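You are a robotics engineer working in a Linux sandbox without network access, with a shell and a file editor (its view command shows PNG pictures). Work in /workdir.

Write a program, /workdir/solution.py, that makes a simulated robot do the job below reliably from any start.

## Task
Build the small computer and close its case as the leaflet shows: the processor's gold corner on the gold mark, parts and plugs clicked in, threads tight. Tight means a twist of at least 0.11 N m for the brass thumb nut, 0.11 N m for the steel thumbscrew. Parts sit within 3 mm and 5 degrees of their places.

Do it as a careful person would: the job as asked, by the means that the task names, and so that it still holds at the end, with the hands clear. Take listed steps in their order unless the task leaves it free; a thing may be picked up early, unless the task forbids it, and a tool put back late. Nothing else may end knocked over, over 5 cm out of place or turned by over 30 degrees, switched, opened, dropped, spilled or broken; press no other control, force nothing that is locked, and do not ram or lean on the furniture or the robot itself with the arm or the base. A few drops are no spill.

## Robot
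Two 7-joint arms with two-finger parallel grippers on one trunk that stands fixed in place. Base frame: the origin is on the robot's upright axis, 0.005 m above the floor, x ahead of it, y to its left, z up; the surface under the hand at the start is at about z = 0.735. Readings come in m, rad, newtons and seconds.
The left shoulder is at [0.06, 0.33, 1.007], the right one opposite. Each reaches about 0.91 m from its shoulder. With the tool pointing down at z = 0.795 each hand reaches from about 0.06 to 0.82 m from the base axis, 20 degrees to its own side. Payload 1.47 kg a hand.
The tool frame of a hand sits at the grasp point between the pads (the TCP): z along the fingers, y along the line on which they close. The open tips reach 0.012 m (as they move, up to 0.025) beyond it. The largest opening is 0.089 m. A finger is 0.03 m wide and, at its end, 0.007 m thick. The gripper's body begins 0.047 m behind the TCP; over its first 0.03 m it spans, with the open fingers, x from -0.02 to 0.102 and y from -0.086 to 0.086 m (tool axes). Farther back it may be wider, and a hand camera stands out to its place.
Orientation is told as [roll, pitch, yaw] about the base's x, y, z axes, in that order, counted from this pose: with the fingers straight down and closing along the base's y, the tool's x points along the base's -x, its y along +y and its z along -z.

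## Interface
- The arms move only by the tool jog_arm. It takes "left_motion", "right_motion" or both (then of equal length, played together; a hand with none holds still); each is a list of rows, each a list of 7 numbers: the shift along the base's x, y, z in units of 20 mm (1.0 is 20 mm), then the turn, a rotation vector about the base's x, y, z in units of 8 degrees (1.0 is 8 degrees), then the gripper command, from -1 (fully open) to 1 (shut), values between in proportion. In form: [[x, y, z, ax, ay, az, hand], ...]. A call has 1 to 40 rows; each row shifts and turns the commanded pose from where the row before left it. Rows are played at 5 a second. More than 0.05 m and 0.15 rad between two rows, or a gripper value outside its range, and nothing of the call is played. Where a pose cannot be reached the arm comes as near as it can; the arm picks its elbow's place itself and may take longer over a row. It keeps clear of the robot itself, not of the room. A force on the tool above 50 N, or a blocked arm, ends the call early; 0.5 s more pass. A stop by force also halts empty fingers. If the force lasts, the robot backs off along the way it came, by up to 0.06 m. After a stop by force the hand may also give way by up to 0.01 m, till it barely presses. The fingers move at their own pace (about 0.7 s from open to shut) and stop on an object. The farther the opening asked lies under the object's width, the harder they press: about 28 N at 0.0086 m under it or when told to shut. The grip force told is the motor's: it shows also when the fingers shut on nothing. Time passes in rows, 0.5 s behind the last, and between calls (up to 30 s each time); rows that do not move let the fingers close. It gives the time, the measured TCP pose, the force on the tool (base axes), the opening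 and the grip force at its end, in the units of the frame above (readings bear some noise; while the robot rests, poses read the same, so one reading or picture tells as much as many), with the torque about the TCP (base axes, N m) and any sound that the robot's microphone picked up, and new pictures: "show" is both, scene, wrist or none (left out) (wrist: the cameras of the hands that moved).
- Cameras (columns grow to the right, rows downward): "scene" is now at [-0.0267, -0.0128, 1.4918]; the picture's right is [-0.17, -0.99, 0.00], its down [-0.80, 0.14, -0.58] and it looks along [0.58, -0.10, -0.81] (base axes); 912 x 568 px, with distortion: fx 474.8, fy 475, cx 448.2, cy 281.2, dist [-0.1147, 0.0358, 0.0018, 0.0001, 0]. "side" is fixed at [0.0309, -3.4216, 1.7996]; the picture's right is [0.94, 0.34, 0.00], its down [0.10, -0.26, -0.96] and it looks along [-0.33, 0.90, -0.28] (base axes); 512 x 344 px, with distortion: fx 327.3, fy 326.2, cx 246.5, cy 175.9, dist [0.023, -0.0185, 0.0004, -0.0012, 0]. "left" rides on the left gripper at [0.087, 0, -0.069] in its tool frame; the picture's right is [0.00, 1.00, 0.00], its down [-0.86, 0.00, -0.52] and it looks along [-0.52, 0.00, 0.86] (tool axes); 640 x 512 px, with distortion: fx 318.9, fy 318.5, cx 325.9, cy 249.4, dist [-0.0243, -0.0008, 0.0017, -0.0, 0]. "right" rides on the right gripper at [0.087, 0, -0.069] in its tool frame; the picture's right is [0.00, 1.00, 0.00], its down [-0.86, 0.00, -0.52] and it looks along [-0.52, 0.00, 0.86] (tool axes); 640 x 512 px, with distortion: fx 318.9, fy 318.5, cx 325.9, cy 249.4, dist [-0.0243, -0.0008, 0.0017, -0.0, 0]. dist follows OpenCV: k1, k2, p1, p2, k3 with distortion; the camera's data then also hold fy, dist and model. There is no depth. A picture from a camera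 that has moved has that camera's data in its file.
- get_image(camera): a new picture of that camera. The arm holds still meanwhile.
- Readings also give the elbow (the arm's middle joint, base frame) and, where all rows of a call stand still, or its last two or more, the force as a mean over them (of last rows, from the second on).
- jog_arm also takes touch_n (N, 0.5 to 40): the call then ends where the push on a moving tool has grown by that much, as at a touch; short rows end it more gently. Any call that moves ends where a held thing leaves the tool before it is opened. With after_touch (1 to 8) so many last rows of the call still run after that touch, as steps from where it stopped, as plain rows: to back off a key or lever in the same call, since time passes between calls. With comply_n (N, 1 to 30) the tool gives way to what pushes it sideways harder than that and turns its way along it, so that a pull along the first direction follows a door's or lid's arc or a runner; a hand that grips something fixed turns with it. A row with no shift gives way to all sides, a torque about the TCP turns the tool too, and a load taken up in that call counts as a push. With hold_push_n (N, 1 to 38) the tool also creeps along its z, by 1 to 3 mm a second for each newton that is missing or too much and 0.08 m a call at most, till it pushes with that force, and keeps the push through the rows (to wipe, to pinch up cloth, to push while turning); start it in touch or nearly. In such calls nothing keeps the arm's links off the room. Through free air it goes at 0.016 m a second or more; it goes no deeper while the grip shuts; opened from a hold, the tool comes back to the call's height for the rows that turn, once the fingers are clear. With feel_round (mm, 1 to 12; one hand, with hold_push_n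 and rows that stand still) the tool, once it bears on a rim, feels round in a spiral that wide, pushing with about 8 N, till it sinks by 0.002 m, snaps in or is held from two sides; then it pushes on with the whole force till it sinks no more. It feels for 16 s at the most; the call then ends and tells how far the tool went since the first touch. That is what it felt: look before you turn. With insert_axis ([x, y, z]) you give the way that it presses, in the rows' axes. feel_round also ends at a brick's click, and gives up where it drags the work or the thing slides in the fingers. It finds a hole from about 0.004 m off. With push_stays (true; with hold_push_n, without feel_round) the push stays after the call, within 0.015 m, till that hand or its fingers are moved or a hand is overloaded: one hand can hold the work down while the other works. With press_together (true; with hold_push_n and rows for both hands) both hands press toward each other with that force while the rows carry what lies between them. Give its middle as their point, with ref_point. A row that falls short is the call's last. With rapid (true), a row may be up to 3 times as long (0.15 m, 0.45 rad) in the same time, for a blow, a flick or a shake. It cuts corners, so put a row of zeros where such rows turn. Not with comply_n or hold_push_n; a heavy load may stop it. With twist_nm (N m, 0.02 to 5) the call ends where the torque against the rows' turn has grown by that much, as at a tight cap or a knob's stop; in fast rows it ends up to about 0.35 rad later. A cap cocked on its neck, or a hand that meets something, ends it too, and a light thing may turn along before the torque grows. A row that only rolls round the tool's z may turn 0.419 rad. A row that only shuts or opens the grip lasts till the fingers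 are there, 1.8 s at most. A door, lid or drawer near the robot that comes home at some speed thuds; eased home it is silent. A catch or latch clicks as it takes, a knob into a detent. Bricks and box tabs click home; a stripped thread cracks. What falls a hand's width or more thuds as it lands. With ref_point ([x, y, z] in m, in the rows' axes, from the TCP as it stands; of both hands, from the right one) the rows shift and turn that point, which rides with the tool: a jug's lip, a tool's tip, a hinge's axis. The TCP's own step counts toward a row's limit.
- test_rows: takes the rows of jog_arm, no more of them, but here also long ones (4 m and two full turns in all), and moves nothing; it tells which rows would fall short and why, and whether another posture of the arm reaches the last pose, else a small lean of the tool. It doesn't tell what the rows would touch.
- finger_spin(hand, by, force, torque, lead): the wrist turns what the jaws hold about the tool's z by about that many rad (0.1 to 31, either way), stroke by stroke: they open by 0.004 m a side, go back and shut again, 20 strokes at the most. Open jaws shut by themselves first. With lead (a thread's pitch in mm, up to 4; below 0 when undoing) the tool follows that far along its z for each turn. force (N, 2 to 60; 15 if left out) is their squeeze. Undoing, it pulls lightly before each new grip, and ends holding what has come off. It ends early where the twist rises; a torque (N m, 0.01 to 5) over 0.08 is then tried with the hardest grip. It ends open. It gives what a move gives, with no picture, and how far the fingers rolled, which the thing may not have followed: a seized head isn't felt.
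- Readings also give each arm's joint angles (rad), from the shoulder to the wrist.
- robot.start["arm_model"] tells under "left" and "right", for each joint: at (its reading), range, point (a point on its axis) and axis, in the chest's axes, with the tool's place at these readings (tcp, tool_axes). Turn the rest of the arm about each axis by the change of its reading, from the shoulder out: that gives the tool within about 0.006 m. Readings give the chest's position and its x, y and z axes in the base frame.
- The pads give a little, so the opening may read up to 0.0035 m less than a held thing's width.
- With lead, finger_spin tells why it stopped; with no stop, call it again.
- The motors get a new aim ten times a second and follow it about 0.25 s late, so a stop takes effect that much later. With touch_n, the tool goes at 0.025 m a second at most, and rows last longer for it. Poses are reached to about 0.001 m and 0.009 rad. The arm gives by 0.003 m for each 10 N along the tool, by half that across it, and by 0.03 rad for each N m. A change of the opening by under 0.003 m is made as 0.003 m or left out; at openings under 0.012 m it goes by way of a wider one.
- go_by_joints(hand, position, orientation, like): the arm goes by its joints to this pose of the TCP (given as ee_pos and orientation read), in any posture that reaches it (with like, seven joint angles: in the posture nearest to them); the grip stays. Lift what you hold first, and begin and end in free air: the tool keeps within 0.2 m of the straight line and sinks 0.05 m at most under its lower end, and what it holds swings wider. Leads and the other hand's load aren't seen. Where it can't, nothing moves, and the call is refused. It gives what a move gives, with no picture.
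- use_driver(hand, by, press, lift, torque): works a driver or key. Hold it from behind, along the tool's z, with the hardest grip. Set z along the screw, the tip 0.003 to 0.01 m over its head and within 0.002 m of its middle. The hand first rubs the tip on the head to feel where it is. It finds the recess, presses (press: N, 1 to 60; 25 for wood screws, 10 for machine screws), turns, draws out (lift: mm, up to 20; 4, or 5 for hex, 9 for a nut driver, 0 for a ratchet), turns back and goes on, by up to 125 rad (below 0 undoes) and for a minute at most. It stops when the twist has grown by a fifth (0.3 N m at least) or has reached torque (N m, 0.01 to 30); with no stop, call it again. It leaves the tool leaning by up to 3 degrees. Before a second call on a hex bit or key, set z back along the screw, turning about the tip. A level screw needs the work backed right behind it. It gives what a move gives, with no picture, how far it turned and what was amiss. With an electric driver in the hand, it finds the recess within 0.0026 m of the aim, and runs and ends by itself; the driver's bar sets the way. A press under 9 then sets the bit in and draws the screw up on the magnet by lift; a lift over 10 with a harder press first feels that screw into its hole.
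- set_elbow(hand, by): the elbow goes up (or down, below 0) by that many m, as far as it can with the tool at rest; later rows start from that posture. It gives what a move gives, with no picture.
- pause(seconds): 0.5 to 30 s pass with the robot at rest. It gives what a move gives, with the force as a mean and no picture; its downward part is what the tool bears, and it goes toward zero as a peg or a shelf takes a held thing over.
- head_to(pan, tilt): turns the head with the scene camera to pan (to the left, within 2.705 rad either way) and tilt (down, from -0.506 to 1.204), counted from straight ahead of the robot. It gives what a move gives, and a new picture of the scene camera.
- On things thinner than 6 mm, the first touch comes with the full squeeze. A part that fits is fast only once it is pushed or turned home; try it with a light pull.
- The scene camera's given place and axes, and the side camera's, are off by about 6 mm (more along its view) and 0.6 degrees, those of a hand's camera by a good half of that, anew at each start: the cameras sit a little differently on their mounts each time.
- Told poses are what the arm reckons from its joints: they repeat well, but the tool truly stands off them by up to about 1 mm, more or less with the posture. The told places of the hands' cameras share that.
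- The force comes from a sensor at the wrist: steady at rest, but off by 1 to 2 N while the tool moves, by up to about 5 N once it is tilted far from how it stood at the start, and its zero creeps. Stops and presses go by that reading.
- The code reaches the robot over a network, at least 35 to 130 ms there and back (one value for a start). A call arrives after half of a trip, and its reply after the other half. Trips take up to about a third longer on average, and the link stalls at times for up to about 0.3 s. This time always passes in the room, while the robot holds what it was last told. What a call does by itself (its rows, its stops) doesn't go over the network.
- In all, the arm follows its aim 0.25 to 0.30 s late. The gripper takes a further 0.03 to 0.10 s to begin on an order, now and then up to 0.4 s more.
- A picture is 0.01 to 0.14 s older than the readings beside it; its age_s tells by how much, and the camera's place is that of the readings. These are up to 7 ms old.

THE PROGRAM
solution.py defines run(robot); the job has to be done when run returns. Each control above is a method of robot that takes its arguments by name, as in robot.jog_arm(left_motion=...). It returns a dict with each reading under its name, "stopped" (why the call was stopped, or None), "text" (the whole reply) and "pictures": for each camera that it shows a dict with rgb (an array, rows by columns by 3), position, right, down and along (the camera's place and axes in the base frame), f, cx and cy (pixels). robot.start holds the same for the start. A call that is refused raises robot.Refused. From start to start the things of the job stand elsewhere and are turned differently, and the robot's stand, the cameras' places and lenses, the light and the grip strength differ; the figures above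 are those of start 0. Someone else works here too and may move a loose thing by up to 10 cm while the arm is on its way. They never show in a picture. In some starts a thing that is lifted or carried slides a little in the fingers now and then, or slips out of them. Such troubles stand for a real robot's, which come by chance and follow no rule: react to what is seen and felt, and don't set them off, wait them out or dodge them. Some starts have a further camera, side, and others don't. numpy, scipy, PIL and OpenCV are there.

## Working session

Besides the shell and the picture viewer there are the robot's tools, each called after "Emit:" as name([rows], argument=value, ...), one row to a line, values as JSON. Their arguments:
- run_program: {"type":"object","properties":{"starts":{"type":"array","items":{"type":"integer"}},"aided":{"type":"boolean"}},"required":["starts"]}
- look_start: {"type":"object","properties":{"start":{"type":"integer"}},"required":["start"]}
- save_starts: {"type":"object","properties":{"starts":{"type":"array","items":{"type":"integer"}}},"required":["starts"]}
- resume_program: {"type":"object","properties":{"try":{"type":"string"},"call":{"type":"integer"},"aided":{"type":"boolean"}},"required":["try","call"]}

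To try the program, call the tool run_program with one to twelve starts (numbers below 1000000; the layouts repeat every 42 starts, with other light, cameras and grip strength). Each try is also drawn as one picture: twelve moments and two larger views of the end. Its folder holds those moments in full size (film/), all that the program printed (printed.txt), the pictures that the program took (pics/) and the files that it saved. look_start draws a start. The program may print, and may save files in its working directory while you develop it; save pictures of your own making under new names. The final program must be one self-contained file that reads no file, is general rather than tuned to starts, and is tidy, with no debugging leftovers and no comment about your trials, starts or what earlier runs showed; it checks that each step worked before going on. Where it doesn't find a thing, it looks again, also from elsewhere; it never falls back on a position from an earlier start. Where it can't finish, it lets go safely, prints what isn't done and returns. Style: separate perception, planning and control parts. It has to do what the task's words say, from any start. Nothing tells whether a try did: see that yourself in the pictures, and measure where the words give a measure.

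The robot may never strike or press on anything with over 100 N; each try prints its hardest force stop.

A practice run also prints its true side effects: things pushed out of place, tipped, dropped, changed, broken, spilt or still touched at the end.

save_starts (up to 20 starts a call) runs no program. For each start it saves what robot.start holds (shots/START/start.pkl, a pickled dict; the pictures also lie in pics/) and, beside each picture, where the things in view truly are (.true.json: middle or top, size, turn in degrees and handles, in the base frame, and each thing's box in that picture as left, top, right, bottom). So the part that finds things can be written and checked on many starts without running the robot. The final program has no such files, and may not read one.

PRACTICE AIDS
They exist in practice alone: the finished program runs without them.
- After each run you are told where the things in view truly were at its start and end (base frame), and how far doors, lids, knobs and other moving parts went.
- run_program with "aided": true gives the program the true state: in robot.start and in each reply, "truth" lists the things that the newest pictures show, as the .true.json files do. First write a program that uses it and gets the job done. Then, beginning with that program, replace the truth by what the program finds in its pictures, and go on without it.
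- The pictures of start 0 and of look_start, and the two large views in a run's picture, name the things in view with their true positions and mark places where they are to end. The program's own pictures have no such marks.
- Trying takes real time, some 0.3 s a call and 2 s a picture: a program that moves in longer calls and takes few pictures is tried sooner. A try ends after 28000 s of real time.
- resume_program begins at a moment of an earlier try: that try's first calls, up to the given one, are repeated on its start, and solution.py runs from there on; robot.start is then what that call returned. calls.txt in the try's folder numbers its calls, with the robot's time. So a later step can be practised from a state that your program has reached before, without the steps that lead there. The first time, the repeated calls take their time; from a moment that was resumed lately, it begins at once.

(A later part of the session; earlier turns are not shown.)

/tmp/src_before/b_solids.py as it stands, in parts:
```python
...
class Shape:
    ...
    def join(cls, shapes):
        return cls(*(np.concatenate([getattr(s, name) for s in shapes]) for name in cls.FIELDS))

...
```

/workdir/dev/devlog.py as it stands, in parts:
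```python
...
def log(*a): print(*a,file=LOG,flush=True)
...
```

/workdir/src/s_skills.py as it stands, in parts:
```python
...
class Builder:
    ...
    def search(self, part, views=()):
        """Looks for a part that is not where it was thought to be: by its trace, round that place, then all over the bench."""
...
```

```bash
cd /workdir && cat dev/t_plugs2.py; cat dev/fits.py | head -40
```

```text
import glob,re,sys
seen={}
for f in sorted(glob.glob('/workdir/runs/0[12][0-9]*/log.txt')):
    if '/028' in f or '/029' in f: continue
    L=[re.sub(r'\s+',' ',l).replace('[ ','[').replace(' ]',']') for l in open(f)]
    name='power plug'
    try: a=next(i for i,l in enumerate(L) if l.startswith('PART '+name))
    except StopIteration: continue
    out=[]
    for l in L[a+1:]:
        if l.startswith('PART') and name not in l: break
        m=re.search(r'pressed (\d+) \[\S+ \S+ (\S+)\].*sank (\S+) over floor (\S+) (\w+)',l)
        if m and (int(m.group(1))>22 or m.group(5)=='True'): out.append('%s:%s/%s%s'%(m.group(1),m.group(2),m.group(3),'*'*(m.group(5)=='True')))
        if 'FAILED' in l: out.append('X')
    print(f.split('/')[-2].replace('_start',':'),' '.join(out)[:130])
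# usage: fits.py run n1 n2 ... [size=..] [cols=..] ; overlays of noted fits
exec(open('/workdir/dev/lab.py').read())
def load_fit(run,n):
    d=pickle.load(open(sorted(glob.glob(f'/workdir/runs/{run}/f_{int(n):03d}_*.pkl'))[0],'rb')); S=Scene(parts_in_order())
    for t,T in zip(S.things,d['things']): t.T=T
    p=[p for p in S.things if p.name==d['part']][0]; V=[]
    for k,T in d['views']:
        v=load_view(glob.glob(f'/workdir/runs/{run}/v_{k:03d}_*.pkl')[0]); v.told=T; V.append(v)
    return S,p,V,d
if __name__=='__main__' and sys.argv[0].endswith('fits.py'):
    o=dict(size=300,cols=4,pad=25,dots=1); o.update({a.split('=')[0]:int(a.split('=')[1]) for a in sys.argv if '=' in a}); ims=[]
    for a in sys.argv[1:]:
        if 'start' in a: run=a
        elif '=' not in a:
          for n in ([a] if a.isdigit() else sorted({int(os.path.basename(f).split('_')[1]) for f in glob.glob(f'/workdir/runs/{run}/f_*{a}*.pkl')})):
            S,p,V,d=load_fit(run,n)
            for v in V:
                px=v.project(p.bounds.at(d['T']).corners()); lo=np.maximum(px.min(0)-o['pad'],0).astype(int); hi=np.minimum(px.max(0)+o['pad'],(640,512)).astype(int)
                ims.append(overlay(v,p.shape.at(d['T']),S.scenery(p),crop=(*lo,*hi),size=o['size'],dots=o['dots']))
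    mont(ims,o['cols'],1)
```

```bash
cd /workdir && ls runs/031_start107/f_*power* | head -14 && export OMP_NUM_THREADS=1 && n=$(ls runs/031_start107/f_*power* | head -9 | sed 's/.*f_\([0-9]*\)_.*/\1/' | sed 's/^0*//' | tr '\n' ' ') && python3 dev/fits.py 031_start107 $n size=380 cols=5 pad=30
```

```text
runs/031_start107/f_1026_power-plug.pkl
runs/031_start107/f_1034_power-plug.pkl
runs/031_start107/f_1056_power-plug.pkl
runs/031_start107/f_1064_power-plug.pkl
runs/031_start107/f_1095_power-plug.pkl
runs/031_start107/f_1103_power-plug.pkl
runs/031_start107/f_1106_power-plug.pkl
runs/031_start107/f_1148_power-plug.pkl
runs/031_start107/f_1151_power-plug.pkl
runs/031_start107/f_1172_power-plug.pkl
runs/031_start107/f_1176_power-plug.pkl
runs/031_start107/f_1220_power-plug.pkl
runs/031_start107/f_1246_power-plug.pkl
runs/031_start107/f_1272_power-plug.pkl
```

View /tmp/m.png

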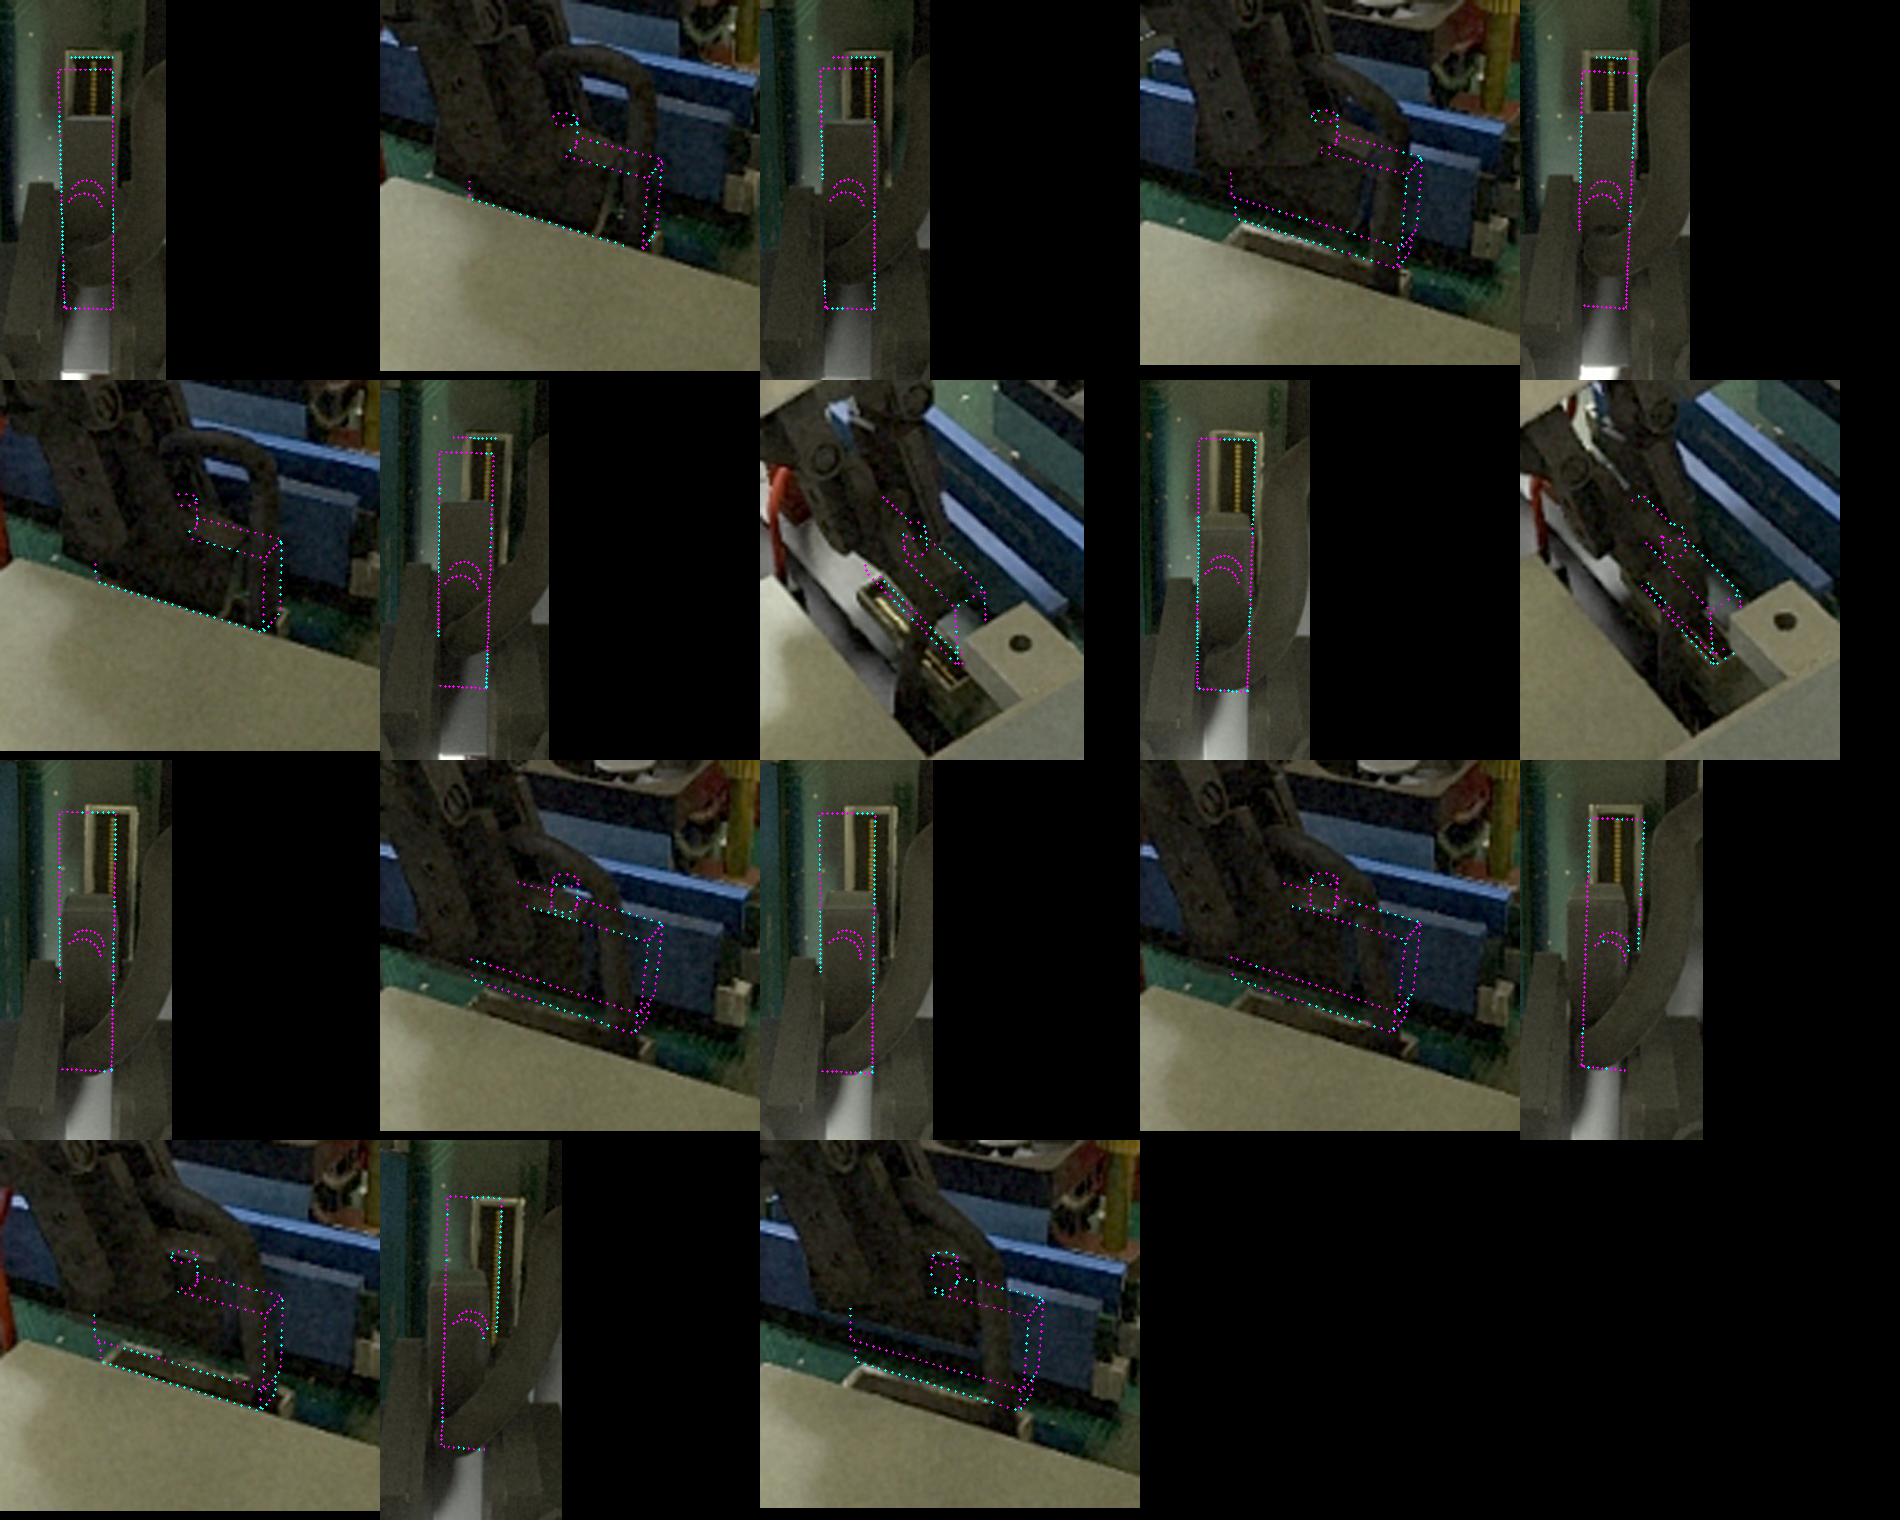

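```bash
cd /workdir && export OMP_NUM_THREADS=1 && n=$(ls runs/031_start107/f_*power* | sed 's/.*f_\([0-9]*\)_.*/\1/' | sed 's/^0*//' | sort -n | head -7 | tr '\n' ' ') && echo $n && python3 dev/fits.py 031_start107 $n size=380 cols=5 pad=30; cat src/f_scene.py
```

```text
884 889 895 896 910 913 916
BENCH_HEIGHT = 0.738
BENCH_BY_CASE = shift_mm(-242, 645)
LEAST_MERIT, SURE_MERIT = 0.25, 0.42


class Scene:
    """Where the things are, as far as the pictures have shown."""

    def __init__(self, parts):
        self.case, self.bench, self.leaflet, self.tray = (Thing(*named) for named in (
            ("case", CASE), ("bench", BENCH), ("leaflet", LEAFLET), ("tray", TRAY)))
        self.card_rack, self.disk_rack = Thing("card holder", CARD_RACK), Thing("disk holder", DISK_RACK)
        self.parts, self.hood = parts, next(part for part in parts if part.shape is HOOD)
        self.things = [self.case, self.bench, self.leaflet, self.tray, self.card_rack, self.disk_rack, *parts]

    @property
    def level(self):
        return self.case.T[2, 3]

    def scenery(self, *without):
        return Shape.join([FLOOR] + [thing.placed for thing in self.things if thing.T is not None and thing not in without])

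    def held_by(self, thing):
        return [part for part in self.parts if part.home and part.home[0] == thing.name]

    def holder_of(self, part):
        return next((thing for thing in self.things if part in self.held_by(thing)), None)

    def loose_parts(self):
        return [part for part in self.parts if part.T is not None and not part.home and part is not self.hood]

    def is_behind_case(self, part):
        x, y, _ = apply(inverse(self.case.T) @ part.T, part.middle)
        return x > 0.118 and abs(y) < 0.2

    def nearest_place(self, part):
        """Of the poses in the case that seat a part, the one nearest to how it stands."""
        return min((part.seat @ twin for twin in part.twins), key=lambda place: gap(self.case.T @ place, part.T)[1])

    def is_in_place(self, part, distance=0.002, angle=3 * DEG):
        return np.all(np.less(gap(self.case.T @ self.nearest_place(part), part.T), (distance + part.size / 100, angle)))

    def laden(self, thing):
        """The shape of a thing with the parts that it holds, and the scenery round them."""
        held = self.held_by(thing)
        return Shape.join([thing.shape, *(part.shape.at(part.home[1]) for part in held)]), self.scenery(thing, *held)

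    def move(self, thing, T):
        """Gives a thing a new pose, or none; the parts that it holds go with it."""
        thing.T = T
        for part in self.held_by(thing):
            part.T = None if T is None else T @ part.home[1]

    def obstacles(self, *without):
        """Coarse boxes for the arms to keep off; until the case is found, room for any layout."""
        if self.case.T is None:
            walls = [WALLS[:1].at(flat_pose(x, 0.5, 0.7, yaw * DEG)) for x, yaw in ((0.1, 16), (0.65, -16))]
            return Shape.join([TRUNK, *walls, Shape.of(box((150, 2000), 3000, (0, 900), GREY), box((720, 2000), 3000, (0, 1010), GREY))])
        boxes = [TRUNK, WALLS.at(self.bench.T), CASE_BULK.at(self.case.T)]
        if self.hood.T is None or self.disk_rack.T is None:
            boxes.append(BENCH.at(self.bench.T @ shift(z=0.16)))
        return Shape.join(boxes + [thing.bulk.at(thing.T) for thing in self.things[1:] if thing.T is not None and thing not in without
                                   and (thing.T[2, 3] < self.level + 0.06 or thing is self.hood)])

    def finger_obstacles(self, part, graze):
        """All that the fingers must keep off when they handle a part, less the depth by which they may graze it."""
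        shape = Shape.join([self.scenery(part, self.bench), Shape.join([BENCH, WALLS]).at(self.bench.T @ shift_mm(z=-1))])
        shape.half -= graze
        return shape

    def find_case(self, views):
        """Finds the case roughly; the bench and the leaflet get a first place beside it."""
        ground = Shape.of(box(9000, 9000, (700, 725), BENCH_BLUE))
        T = sweep(CASE, shift(0.57, 0, BENCH_HEIGHT), 0.22, 30, views, ground)[1]
        fit = fit_shape(CASE, T, freedom(T, (7, 7, 9), (0.3, 0.3, 2)), clearest_views(views, CASE.at(T), ground, 1), ground, 5, 2)
        log("find_case", round(fit.support, 2), fit.count, pp(fit.T))  #DEV
        if fit.support > 0.4 and fit.count > 500:
            self.case.T = flat_pose(*fit.T[:3, 3], yaw_of(fit.T))
            self.bench.T, self.leaflet.T = self.case.T @ BENCH_BY_CASE, self.case.T @ shift(0.18, 0.33)
        return self.case.T is not None

    def calibrate(self, views, shifts, turns):
        """Fits the case in each view, then solves for its pose and for the errors of the cameras' mounts."""
        mounts = list({id(view.mount): view.mount for view in views}.values())
        ground = FLOOR.at(shift(z=self.level))
        ground.colour = BENCH.colour
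        fits = [fit_shape(CASE, self.case.T, freedom(self.case.T, shifts, turns), [view], ground, 5, 2) for view in views]
        usable = [(view, fit) for view, fit in zip(views, fits) if fit.count > 300 and fit.support > 0.4]
        arm_error = np.diag(np.repeat((0.35 * MM, 0.04 * DEG), 3) ** 2)
        weights = [np.linalg.cholesky(np.linalg.inv(9 * fit.covariance + arm_error)).T for _, fit in usable]

        def residuals(unknown):
            case, errors = twisted(self.case.T, unknown[:6]), unknown[6:].reshape(-1, 6)
            mount_of = {id(mount): twisted(np.eye(4), error) for mount, error in zip(mounts, errors)}
            apart = [case[2, :2] / (0.03 * DEG), (errors / np.repeat((8 * MM, 0.5 * DEG), 3)).ravel()]
            for (view, fit), weight in zip(usable, weights):
                seen = view.told @ mount_of[id(view.mount)] @ inverse(view.T) @ fit.T
                apart.append(weight @ twist_between(case, seen))
                if view.touch is not None:
                    apart.append((apply(inverse(seen), view.touch)[2:] - BOARD_TOP * MM) / (0.1 * MM))
            return np.concatenate(apart)

        solution = least_squares(residuals, np.zeros(6 + 6 * len(mounts)), loss="soft_l1", x_scale=MM)
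        log("calibrate", len(usable), np.array([f.support for f in fits]), "touch", np.array([apply(inverse(f.T), v.touch)[2] * 1e3 - 16 for v, f in usable if v.touch is not None]), "rms", np.sqrt(np.mean(solution.fun ** 2)).round(2), solution.x * 1e3)  #DEV
        change = twisted(self.case.T, solution.x[:6]) @ inverse(self.case.T)
        for thing in self.things:
            thing.T = None if thing.T is None else change @ thing.T
        for mount, error in zip(mounts, solution.x[6:].reshape(-1, 6)):
            mount[:] = twisted(np.eye(4), error)
        return all(sum(view.mount is mount for view, _ in usable) >= 4 for mount in mounts)

    def fit(self, thing, guess, free, views, tries=1, trace=None):
        shape, scenery = self.laden(thing)
        views = clearest_views(views, shape.at(guess), scenery)
        fit = fit_shape(shape, guess, free, views, scenery, min(1.6 + 35 * thing.size, 6), tries)
        fit.colour = colour_agreement(shape.at(fit.T), views, scenery)
        fit.presence = trace.presence(fit.T) if trace else 0
        buried = scenery.distance(apply(fit.T, thing.middle)) < -MM
        fit.doubts = sum(gap(T, fit.T)[0] < 0.006 for T in thing.misses) + 5 * buried + 3 * self.lacks_support(thing, fit.T)
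        return fit

    def anchor(self, views):
        """For each view, the correction that puts the case in its place: the arm's error. Follows the case if it has slid."""
        def fit_each():
            shape = Shape.join([CASE, HOOD.at(self.hood.home[1])]) if self.hood.seated else CASE
            scenery = self.scenery(self.case, self.hood.seated and self.hood)
            fits = [fit_shape(shape, self.case.T, freedom(self.case.T, 1.3, 0.18), [view], scenery, 5) for view in views]
            log("    anchor", *("%.2f %d %s" % (fit.support, fit.count, tw(self.case.T, fit.T)) for fit in fits))  #DEV
            return fits, max(fits, key=lambda fit: fit.count)

        fits, widest = fit_each()
        if widest.count > 150 and widest.support < 0.4:
            found = self.search(self.case, [self.case.T], 0.11, 30, views)
            if found.support > widest.support + 0.08:
                self.move(self.case, flat_pose(*found.T[:2, 3], self.level, yaw_of(found.T)))
                fits, widest = fit_each()
        good = [fit.count > 80 and fit.support > 0.3 for fit in fits]
        drift = sum(twist_between(self.case.T, fit.T) * usable for fit, usable in zip(fits, good)) / 4
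        self.move(self.case, twisted(self.case.T, drift * (1, 1, 0, 0, 0, 1)))
        return [self.case.T @ inverse(fit.T) if usable else np.eye(4) for fit, usable in zip(fits, good)]

    def follow(self, thing, views, shifts, turns, frame=None, further=4):
        """Fits a thing near where it is thought to be, or further off if it is not there; tells its support, or 0 if it is not seen."""
        frame = shift(*apply(thing.T, thing.middle)) if frame is None else frame
        free = freedom(thing.T, shifts, turns, frame)
        near, far = self.fit(thing, thing.T, free, views), self.fit(thing, thing.T, (free.T * further).T, views, 3)
        fit = max(near, far, key=lambda fit: fit.support * np.sqrt(max(near.count, far.count))
                  - 0.17 * np.linalg.norm(twist_between(thing.T, fit.T) @ np.linalg.pinv(free)))
        log("    follow", thing.name, "near %.2f far %.2f c %.2f n %d" % (near.support, far.support, fit.colour, fit.count), "moved", tw(frame, fit.T @ inverse(thing.T) @ frame))  #DEV
        note_fit(self, thing, fit, views)  #DEV
        seen = (fit.support - 0.18) * np.sqrt(fit.count) > 1.2 and (fit.colour > 0.1 or fit.support > 0.45)
        if seen:
            self.move(thing, fit.T)
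        return fit.support * seen

    def follow_held(self, part, views, pads):
        """Fits a part between the pads of a hand. If two views do not show it there, it may have swung far round between them."""
        support = self.follow(part, views, (1, 0.4, 1), (0.5, 2, 0.5), pads)
        if support < 0.3 and len(views) > 1:
            swung = (pads @ turn(Y * angle * DEG) @ inverse(pads) @ part.T for angle in (-50, -30, -10, 10, 30, 50))
            best = max((self.fit(part, T, freedom(T, (3, 0.5, 3), (0.5, 6, 0.5), pads), views, 3) for T in swung), key=lambda fit: fit.support)
            log("    swung %.2f" % best.support, tw(pads, best.T @ inverse(part.T) @ pads))  #DEV
            if best.support > 0.42:
                part.T = best.T

    def is_perched(self, thing, T):
        """Whether a loose thing would lie on or lean against something other than the bench."""
        return thing.shape.at(T).corners()[:, 2].min() > self.level + 0.003 or thing.slant(T, thing.rests) > 10 * DEG

    def lacks_support(self, thing, T):
        """Whether a part with no lead to hang on would be perched where there is nothing to bear it."""
        return (thing in self.parts and thing.meeting is None and self.is_perched(thing, T)
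                and thing.shape.at(T).clearance(self.scenery(thing, self.bench), 0.005) > 0.004)

    def follow_resting(self, part, views):
        """Fits a part that rests on something, after the holder that it stands in; tells its support."""
        holder = self.holder_of(part)
        if holder not in (None, self.case) and not self.follow(holder, views, (1, 1, 0), (0, 0, 0.4)):
            return 0
        height, tilt = (0.7, 0.8) if not holder and self.is_perched(part, part.T) else (0.3, 0.1)
        return self.follow(part, views, (1.5, 1.5, height), (tilt, tilt, 0.05 / part.size), further=(4, 4, 1, 1, 1, 4))

    def settle(self, part, views):
        """Lets a loose part tilt or rise, if that fits the views clearly better."""
        frame = shift(*apply(part.T, part.middle))
        level, free = (self.fit(part, part.T, freedom(part.T, *play, frame), views, 3)
                       for play in (((2, 2, 0.1), (0, 0, 3)), (2, (4, 4, 3))))
        log("    settle", part.name, "%.2f %.2f" % (level.support, free.support), tw(part.T, level.T), tw(part.T, free.T))  #DEV
        part.T = free.T if free.support > level.support + 0.08 else level.T

    def orient(self, part, views, doubted=False):
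        """Adds what the views show of a part's markings to the evidence on its way round, and takes the likeliest way."""
        if part.shape in MARKINGS:
            markings, scenery = MARKINGS[part.shape], self.scenery(part)
            views = clearest_views(views, part.placed, scenery, 12 if part.shape is FAN else 4)
            scores = [sum(markings.likeness(part.T @ way, view, scenery) for view in views) for way in markings.ways]
            part.evidence = np.add(part.evidence, scores) - doubted * markings.doubt * np.eye(len(scores))[0]
            log("    orient", part.name, np.array(scores), part.evidence)  #DEV
            best = markings.ways[part.evidence.argmax()]
            part.home, part.origin = (place and (place[0], place[1] @ best) for place in (part.home, part.origin))
            self.relocate(part, part.T @ best)

    @staticmethod
    def relocate(part, T):
        """Gives a part a pose that may count its ways round otherwise. The evidence on them holds on if it has hardly moved."""
        kept = 0
        if part.shape in MARKINGS and part.T is not None:
            ways = MARKINGS[part.shape].ways
            gaps = np.array([[gap(T @ new, part.T @ old) for old in ways] for new in ways])
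            order = gaps[..., 1].argmin(1)
            kept = np.broadcast_to(part.evidence, len(ways))[order] * np.all(gaps[0, order[0]] < (0.015, 0.4))
        part.T, part.evidence = T, kept

    def search(self, thing, guesses, reach, leeway, views, trace=None):
        """The best fit of a thing that rests near one of the guesses."""
        shape, scenery = self.laden(thing)
        found = sorted((sweep(shape, T, reach, leeway, views, scenery, trace) for T in guesses), key=lambda hit: -hit[0])
        log("  swept", [((apply(T, thing.middle)[:2] * 1e3).astype(int).tolist(), round(s, 2)) for s, T in found[:4]])  #DEV
        fits, play = [Fit(None)], 1.2 + 8 * thing.size
        for score, T in found[:8 if trace else 3 + len(found) // 12]:
            if score > 0.6 * found[0][0]:
                height, tilt = (4, 7) if self.is_perched(thing, T) else (0.1, 0)
                free = freedom(T, (play, play, height), (tilt, tilt, 1.5 + 0.1 / thing.size), shift(*apply(T, thing.middle)))
                fits += [self.fit(thing, T @ way, free, views, 1, trace) for way in turns(1 + (thing is self.hood))]
        fits.sort(key=lambda fit: -fit.merit)
        log("search", thing.name, *("(%.2f s%.2f c%.2f p%.2f n%d %s)" % (f.merit, f.support, f.colour, f.presence, f.count, (apply(f.T, thing.middle) * 1e3).round()) for f in fits[:3] if f.T is not None))  #DEV
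        return fits[0]

    def find_near(self, thing, guesses, leeway, views):
        """Finds a large thing within some 14 cm of a guess, by a finer search if need be; tells whether it was found."""
        fit = self.search(thing, guesses, 0.14, leeway, views)
        if fit.support < 0.35:
            tiles = [shift(x, y) @ T for T in guesses for x, y in itertools.product((-0.085, 0, 0.085), repeat=2)]
            fit = max(fit, self.search(thing, tiles, 0.045, leeway, views), key=lambda fit: fit.support)
        if fit.support > 0.22:
            self.move(thing, fit.T)
        return fit.support > 0.22

    def find_fixtures(self, views):
        """Finds the bench, the leaflet, the hood and the holders, with the parts that stand in them."""
        self.move(self.case, self.case.T)
        self.bench.T, self.leaflet.T = self.case.T @ BENCH_BY_CASE, None
        self.bench.T = fit_shape(BENCH, self.bench.T, freedom(self.bench.T, (8, 8, 0), (0, 0, 0.3), self.case.T), views,
                                 Shape.join([self.scenery(self.bench), TRUNK]), 12).T
        return all([self.find_near(thing, [self.case.T @ shift(x, y) for x in xs], leeway, views) for thing, xs, y, leeway in (
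            (self.hood, (-0.08, 0.04, 0.16), -0.43, 90), (self.leaflet, (0.22,), 0.33, 15), (self.tray, (-0.17,), 0.11, 15),
            (self.disk_rack, (-0.1,), 0.42, 60), (self.card_rack, (0.08,), 0.37, 45))])

    def bench_spots(self, part, views):
        """The places on the bench that have a part's colours."""
        hiding = Shape.join([TRUNK, self.scenery(part, self.bench)[1:]])
        height = part.shape.at(part.rests[0]).centre[:, 2].max()
        grid = apply(self.bench.T, np.dstack(np.broadcast_arrays(*np.ogrid[0:0.6:0.003, -1.24:-0.01:0.003], height)))
        return colour_spots(part.shape, np.median(part.bounds.half), grid, views, hiding, 10 if part.pitch else 6) - height * Z

    def fit_at_home(self, part, views, trace):
        """The fit of a part in its holder, which is looked for first."""
        holder = self.holder_of(part)
        if not holder or holder is not self.case and not self.find_near(holder, [holder.T], 90, views):
            return Fit(None)
        T = holder.T @ part.home[1]
        fit = self.fit(part, T, freedom(T, 1.5, 1.5), views, 2, trace)
        log("  at home", part.name, "s%.2f c%.2f p%.2f n%d" % (fit.support, fit.colour, fit.presence, fit.count), tw(T, fit.T))  #DEV
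        fit.support += -0.1 if holder is self.case else 0.1
        return fit

    def find(self, part, views, trace=None):
        """Finds a part in its holder, where its trace is, or else lying or leaning on the bench; tells the merit of the best fit."""
        def enter(fit, merit):
            ranked.append((merit, fit))
            ranked.sort(key=lambda entry: -entry[0])

        def weigh(guesses, odds=1.0):
            fit = self.search(part, guesses, 0.008 if trace else 0.8 * min(part.size, 0.025), 180, views, trace)
            enter(fit, odds * fit.merit)

        ranked, at_home = [], self.fit_at_home(part, views, trace)
        enter(at_home, 1.1 * at_home.merit + 0.04)
        for T in part.misses[-1:]:
            unmoved = self.fit(part, T, freedom(T, 2, 3), views, 3, trace)
            enter(unmoved, 0.8 * unmoved.merit)
        if trace:
            weigh(trace.flat_poses())
            weigh(trace.tipped_poses(), 0.88)
        else:
            places = self.bench_spots(part, views)
            for count, rest in enumerate(part.rests):
                if count < 2 or ranked[0][0] < SURE_MERIT + 0.08:
                    weigh([shift(*place) @ rest for place in places])
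            for _, fit in ranked[:3]:
                if fit.merit > 0.6 * LEAST_MERIT and ranked[0][0] < SURE_MERIT:
                    foot = shift(*apply(fit.T, part.middle)[:2], part.shape.at(fit.T).corners()[:, 2].min())
                    weigh([foot @ T for T in part.leanings()], 0.88)
        best = ranked[0][1]
        if best.merit > LEAST_MERIT:
            if best is at_home:
                part.T = best.T
            else:
                self.relocate(part, best.T)
                part.home = None
                self.settle(part, views)
            part.astray = best.merit < SURE_MERIT
            self.orient(part, views)
        return best.merit
```

View /tmp/m.png

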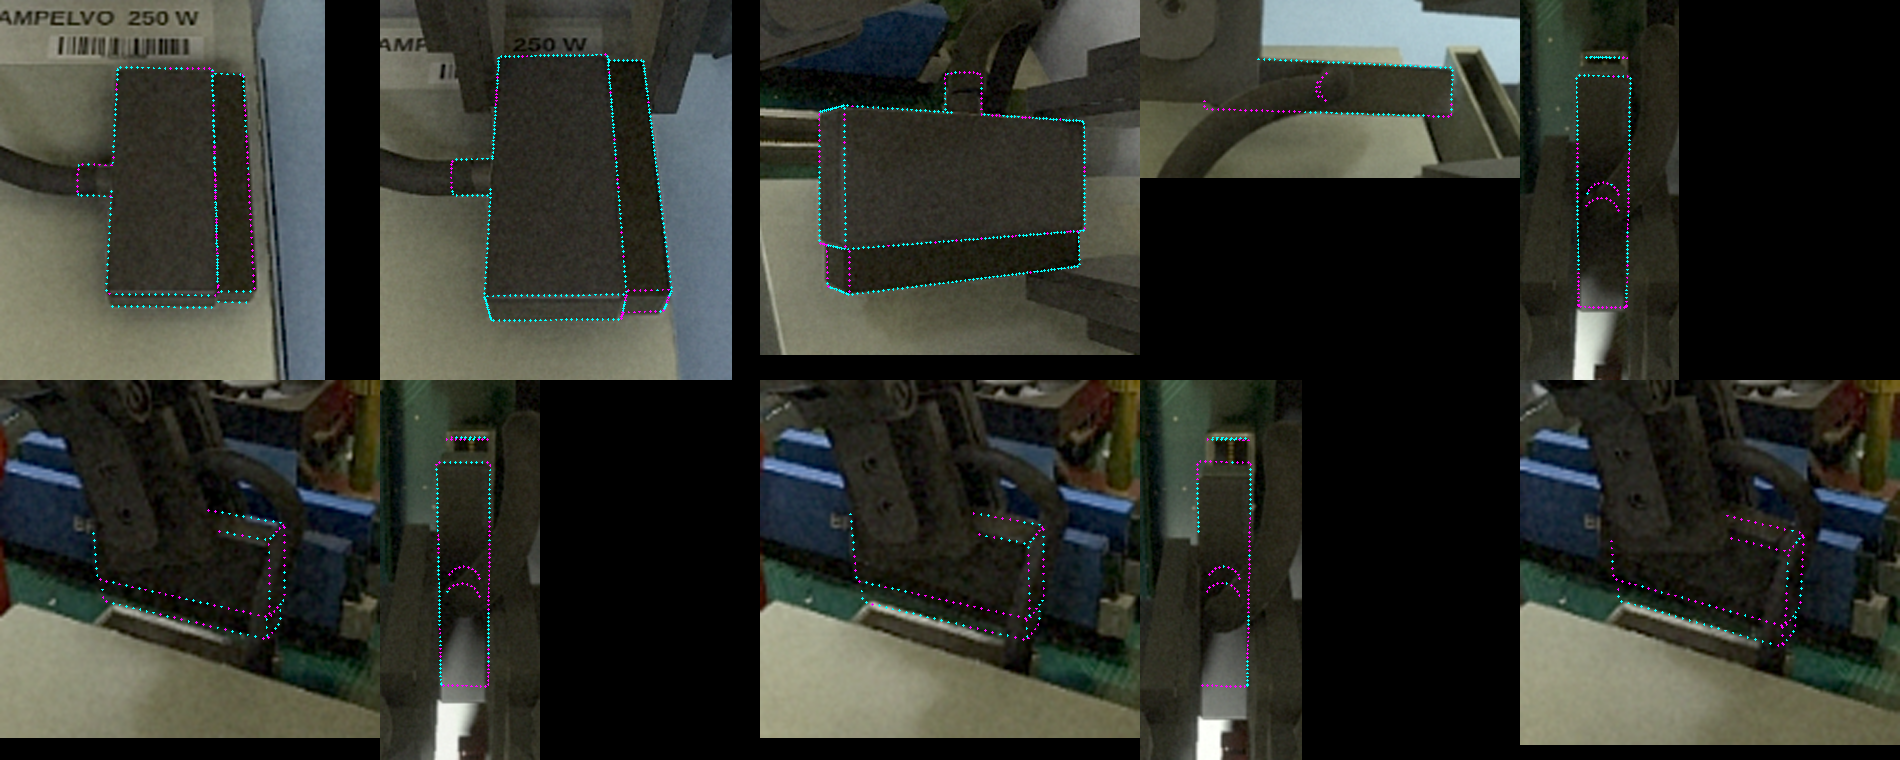

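```bash
cd /workdir && cat > dev/t_plugs3.py <<'E'
import glob,re,sys
name=sys.argv[1]
for f in sorted(glob.glob('/workdir/runs/0[23][0-9]*/log.txt')):
    if not any('/'+r in f for r in sys.argv[2:]): continue
    L=[re.sub(r'\s+',' ',l).replace('[ ','[').replace(' ]',']') for l in open(f)]
    try: a=next(i for i,l in enumerate(L) if l.startswith('PART '+name))
    except StopIteration: continue
    out=[];on=False
    for l in L[a+1:]:
        if l.startswith('PART') and name not in l: break
        if l.startswith(' seat cost'): on=True; out.append('lean%s'%l.split()[-2])
        m=re.search(r'follow .* near (\S+) far (\S+) c (\S+) n \d+ moved \[(.*)\]',l)
        if m and on:
            v=[float(x) for x in m.group(4).split()]; out.append('(%s/%s %.1f %.1f %.1f r%.1f)'%(m.group(1)[1:],m.group(2)[1:],v[0],v[1],v[2],v[4]))
        m=re.search(r'FELT .*\[(.*)\]',l)
        if m:
            v=[float(x) for x in m.group(1).split()]; out.append('FELT %.1f %.1f %.1f'%tuple(v[:3])); on=False
        if 'FAILED' in l:
            out.append('X')
            if len(out)>2: break
    print(f.split('/')[-2].replace('_start',':'),' '.join(out)[:150])
E
python3 dev/t_plugs3.py "power plug" 025 027 031; python3 dev/t_plugs3.py "data plug" 027 031
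```

```text
025:66 lean21.7 (.41/.34 0.7 0.5 -1.0 r-0.0) FELT -0.7 0.0 4.0
025:67 lean-21.9 (.40/.43 -0.8 -0.1 0.3 r-1.5) FELT 0.2 -0.4 2.6
025:68 lean0.1 (.43/.44 0.2 0.0 -0.3 r1.6) FELT -0.3 -0.3 2.8
025:69 lean21.9 (.38/.42 -1.4 -0.4 -0.9 r-2.4) (.42/.42 -0.2 -0.1 0.9 r3.1) (.32/.32 1.1 -0.0 0.7 r1.4) FELT 1.3 -1.2 2.0
025:71 lean-21.8 (.42/.64 -4.4 0.3 3.5 r-1.7) (.68/.68 -0.2 -0.1 0.5 r0.0) FELT -0.2 0.4 4.0
025:72 lean21.9 (.41/.50 1.9 0.4 -3.6 r-2.2) FELT 0.6 0.2 3.3
025:73 lean0.1 (.54/.43 1.0 0.6 -1.4 r-0.5) FELT -0.2 0.1 3.9
025:85 lean-0.1 (.49/.48 -0.4 -0.1 0.1 r1.5) FELT 0.7 -0.2 3.0
025:86 X lean-21.7 (.37/.41 1.6 -0.1 1.2 r-0.2) FELT 0.9 0.2 5.3
025:87 lean21.9 (.35/.21 0.7 0.4 -2.2 r0.6) FELT 1.0 0.3 4.0
027:88 X lean-21.7 (.38/.47 2.2 0.0 3.1 r2.0) (.43/.40 -0.1 0.1 1.7 r3.5) (.47/.49 1.8 -0.1 1.8 r-1.1) FELT -1.0 -0.2 3.9 X
027:89 lean-21.9 (.46/.51 -0.4 -0.3 1.7 r-0.4) FELT -0.6 0.2 0.4
027:90 lean0. (.49/.50 0.1 -0.0 0.4 r1.0) FELT -0.7 -0.2 4.3
027:91 lean-0.3 (.60/.61 -0.3 0.7 -0.1 r-0.1) FELT 0.1 -0.1 3.8
027:92 lean-21.6 (.44/.52 -0.4 0.3 0.5 r-1.0) FELT -0.2 0.1 4.4
027:93 lean-22. (.46/.49 -1.0 0.0 0.6 r0.3) FELT 0.1 -0.4 3.4
027:94 X lean-0.1 (.52/.52 -0.5 0.2 0.3 r0.1) FELT 0.3 -0.0 -0.0
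027:95 lean0.1 (.56/.56 -0.2 0.2 1.0 r-0.8) FELT 1.1 0.1 3.2
027:96 lean0. (.57/.59 -0.0 0.3 -0.0 r0.5) FELT 0.1 -0.3 4.4
027:97 lean-21.9 (.41/.43 0.1 -0.6 0.5 r-0.7) FELT 0.4 0.1 3.8
027:98 lean-21.7 (.43/.52 3.5 0.2 1.8 r0.2) (.46/.46 0.9 0.1 0.1 r0.5) FELT 1.2 0.2 4.1
027:99 lean0.1 (.52/.52 0.1 0.3 -0.8 r0.2) FELT 0.0 0.1 3.5
031:100 X X X
031:101 lean21.8 (.42/.28 0.2 0.2 0.2 r0.5) FELT -0.3 -0.4 3.7
031:102 lean-0.2 (.49/.48 0.1 -0.0 -0.6 r-0.3) FELT -0.1 -0.5 3.9
031:103 lean21.9 (.48/.34 -0.2 -0.1 0.6 r0.5) FELT -0.1 -0.7 2.9
031:104 lean0. (.50/.41 0.5 0.2 -0.5 r1.8) FELT -0.5 0.1 3.9
031:105 X X X
031:106 lean0.1 (.50/.51 -0.6 0.5 1.1 r1.0) FELT 0.2 0.4 2.9
031:107 lean-21.9 (.43/.47 -1.7 0.1 1.5 r3.8) (.44/.45 -0.7 0.1 2.8 r3.2) (.43/.43 1.4 -0.6 3.2 r0.8) FELT -2.9 -0.9 -2.0 X
031:108 lean-21.7 (.45/.49 -1.0 0.7 1.7 r0.2) FELT 0.3 -0.7 5.0
031:109 lean-0.1 (.55/.56 0.1 0.1 -0.5 r1.3) FELT -0.5 -0.1 3.6
031:110 lean0.1 (.51/.52 -0.2 0.1 -0.2 r-1.1) FELT -0.1 -0.3 3.5
031:111 lean-0. (.54/.53 0.2 -0.2 -1.3 r1.3) FELT -0.4 -0.2 4.8
027:88 lean21.4 (.57/.57 -1.0 0.2 0.1 r-1.7) FELT -1.0 0.0 3.3
027:89 lean0.1 (.38/.50 -4.0 -0.1 1.2 r-0.6) FELT 0.4 -0.0 0.2
027:90 lean21.6 (.60/.60 -2.1 -0.1 -1.2 r-0.1) FELT 0.1 0.3 1.1
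027:91 lean21.7 (.58/.56 -2.9 0.0 -0.3 r-0.0) FELT -0.1 0.3 -0.2
027:92 lean0. (.47/.56 -0.4 0.6 0.3 r-0.8) FELT -0.0 -0.0 0.4
027:93 lean21.6 (.57/.58 -0.4 0.1 -0.3 r-1.5) FELT -0.2 0.2 0.7
027:94 lean21.6 (.55/.56 -0.2 0.2 -1.2 r-1.2) FELT -0.3 0.3 0.2
027:95 lean21.8 (.61/.62 -0.6 0.4 0.2 r0.5) FELT -0.2 0.3 0.0
027:96 lean21.9 (.62/.63 -2.0 -0.0 1.7 r-0.2) FELT -0.2 0.2 0.4
027:97 lean21.7 (.41/.48 -4.2 0.1 -1.2 r0.5) FELT -0.2 0.0 0.1
027:98 lean0.2 (.46/.49 -0.4 0.7 -0.5 r-1.9) FELT -0.7 0.1 3.5
027:99 lean21.7 (.58/.58 -1.1 0.1 0.2 r1.0) FELT 0.2 0.1 0.3
031:100 lean21.7 (.53/.61 -0.1 0.5 -0.5 r-1.4) FELT 0.1 0.4 0.6
031:101 lean21.8 (.55/.62 -4.3 0.1 -0.2 r0.9) FELT -0.1 0.1 0.7
031:102 lean21.6 (.52/.53 -1.7 -0.1 1.3 r0.6) FELT -0.1 0.1 0.6
031:103 lean21.6 (.59/.60 -1.1 -0.1 -0.2 r-1.6) FELT -0.2 0.3 0.3
031:104 lean21.5 (.54/.56 -0.9 0.3 0.5 r0.6) FELT -0.3 0.1 0.7
031:105 lean21.7 (.60/.60 -2.2 0.1 -0.8 r0.1) FELT -0.1 0.1 0.9
031:106 lean21.8 (.52/.52 0.2 0.3 -0.0 r0.8) FELT 0.3 0.1 0.2
031:107 lean21.8 (.53/.60 -1.4 0.8 1.6 r-1.1) FELT -0.8 -0.2 0.7
031:108 lean21.6 (.58/.58 -0.8 0.0 1.3 r0.5) FELT -0.3 0.0 0.2
031:109 lean21.9 (.56/.56 -2.3 -0.2 0.7 r-0.0) FELT -0.4 0.1 0.1
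031:110 lean21.8 (.61/.63 -2.9 -0.2 -0.5 r-0.6) FELT -0.4 0.3 0.4
031:111 lean21.7 (.58/.57 -0.7 -0.1 0.6 r-1.6) FELT -0.4 -0.0 0.5
```

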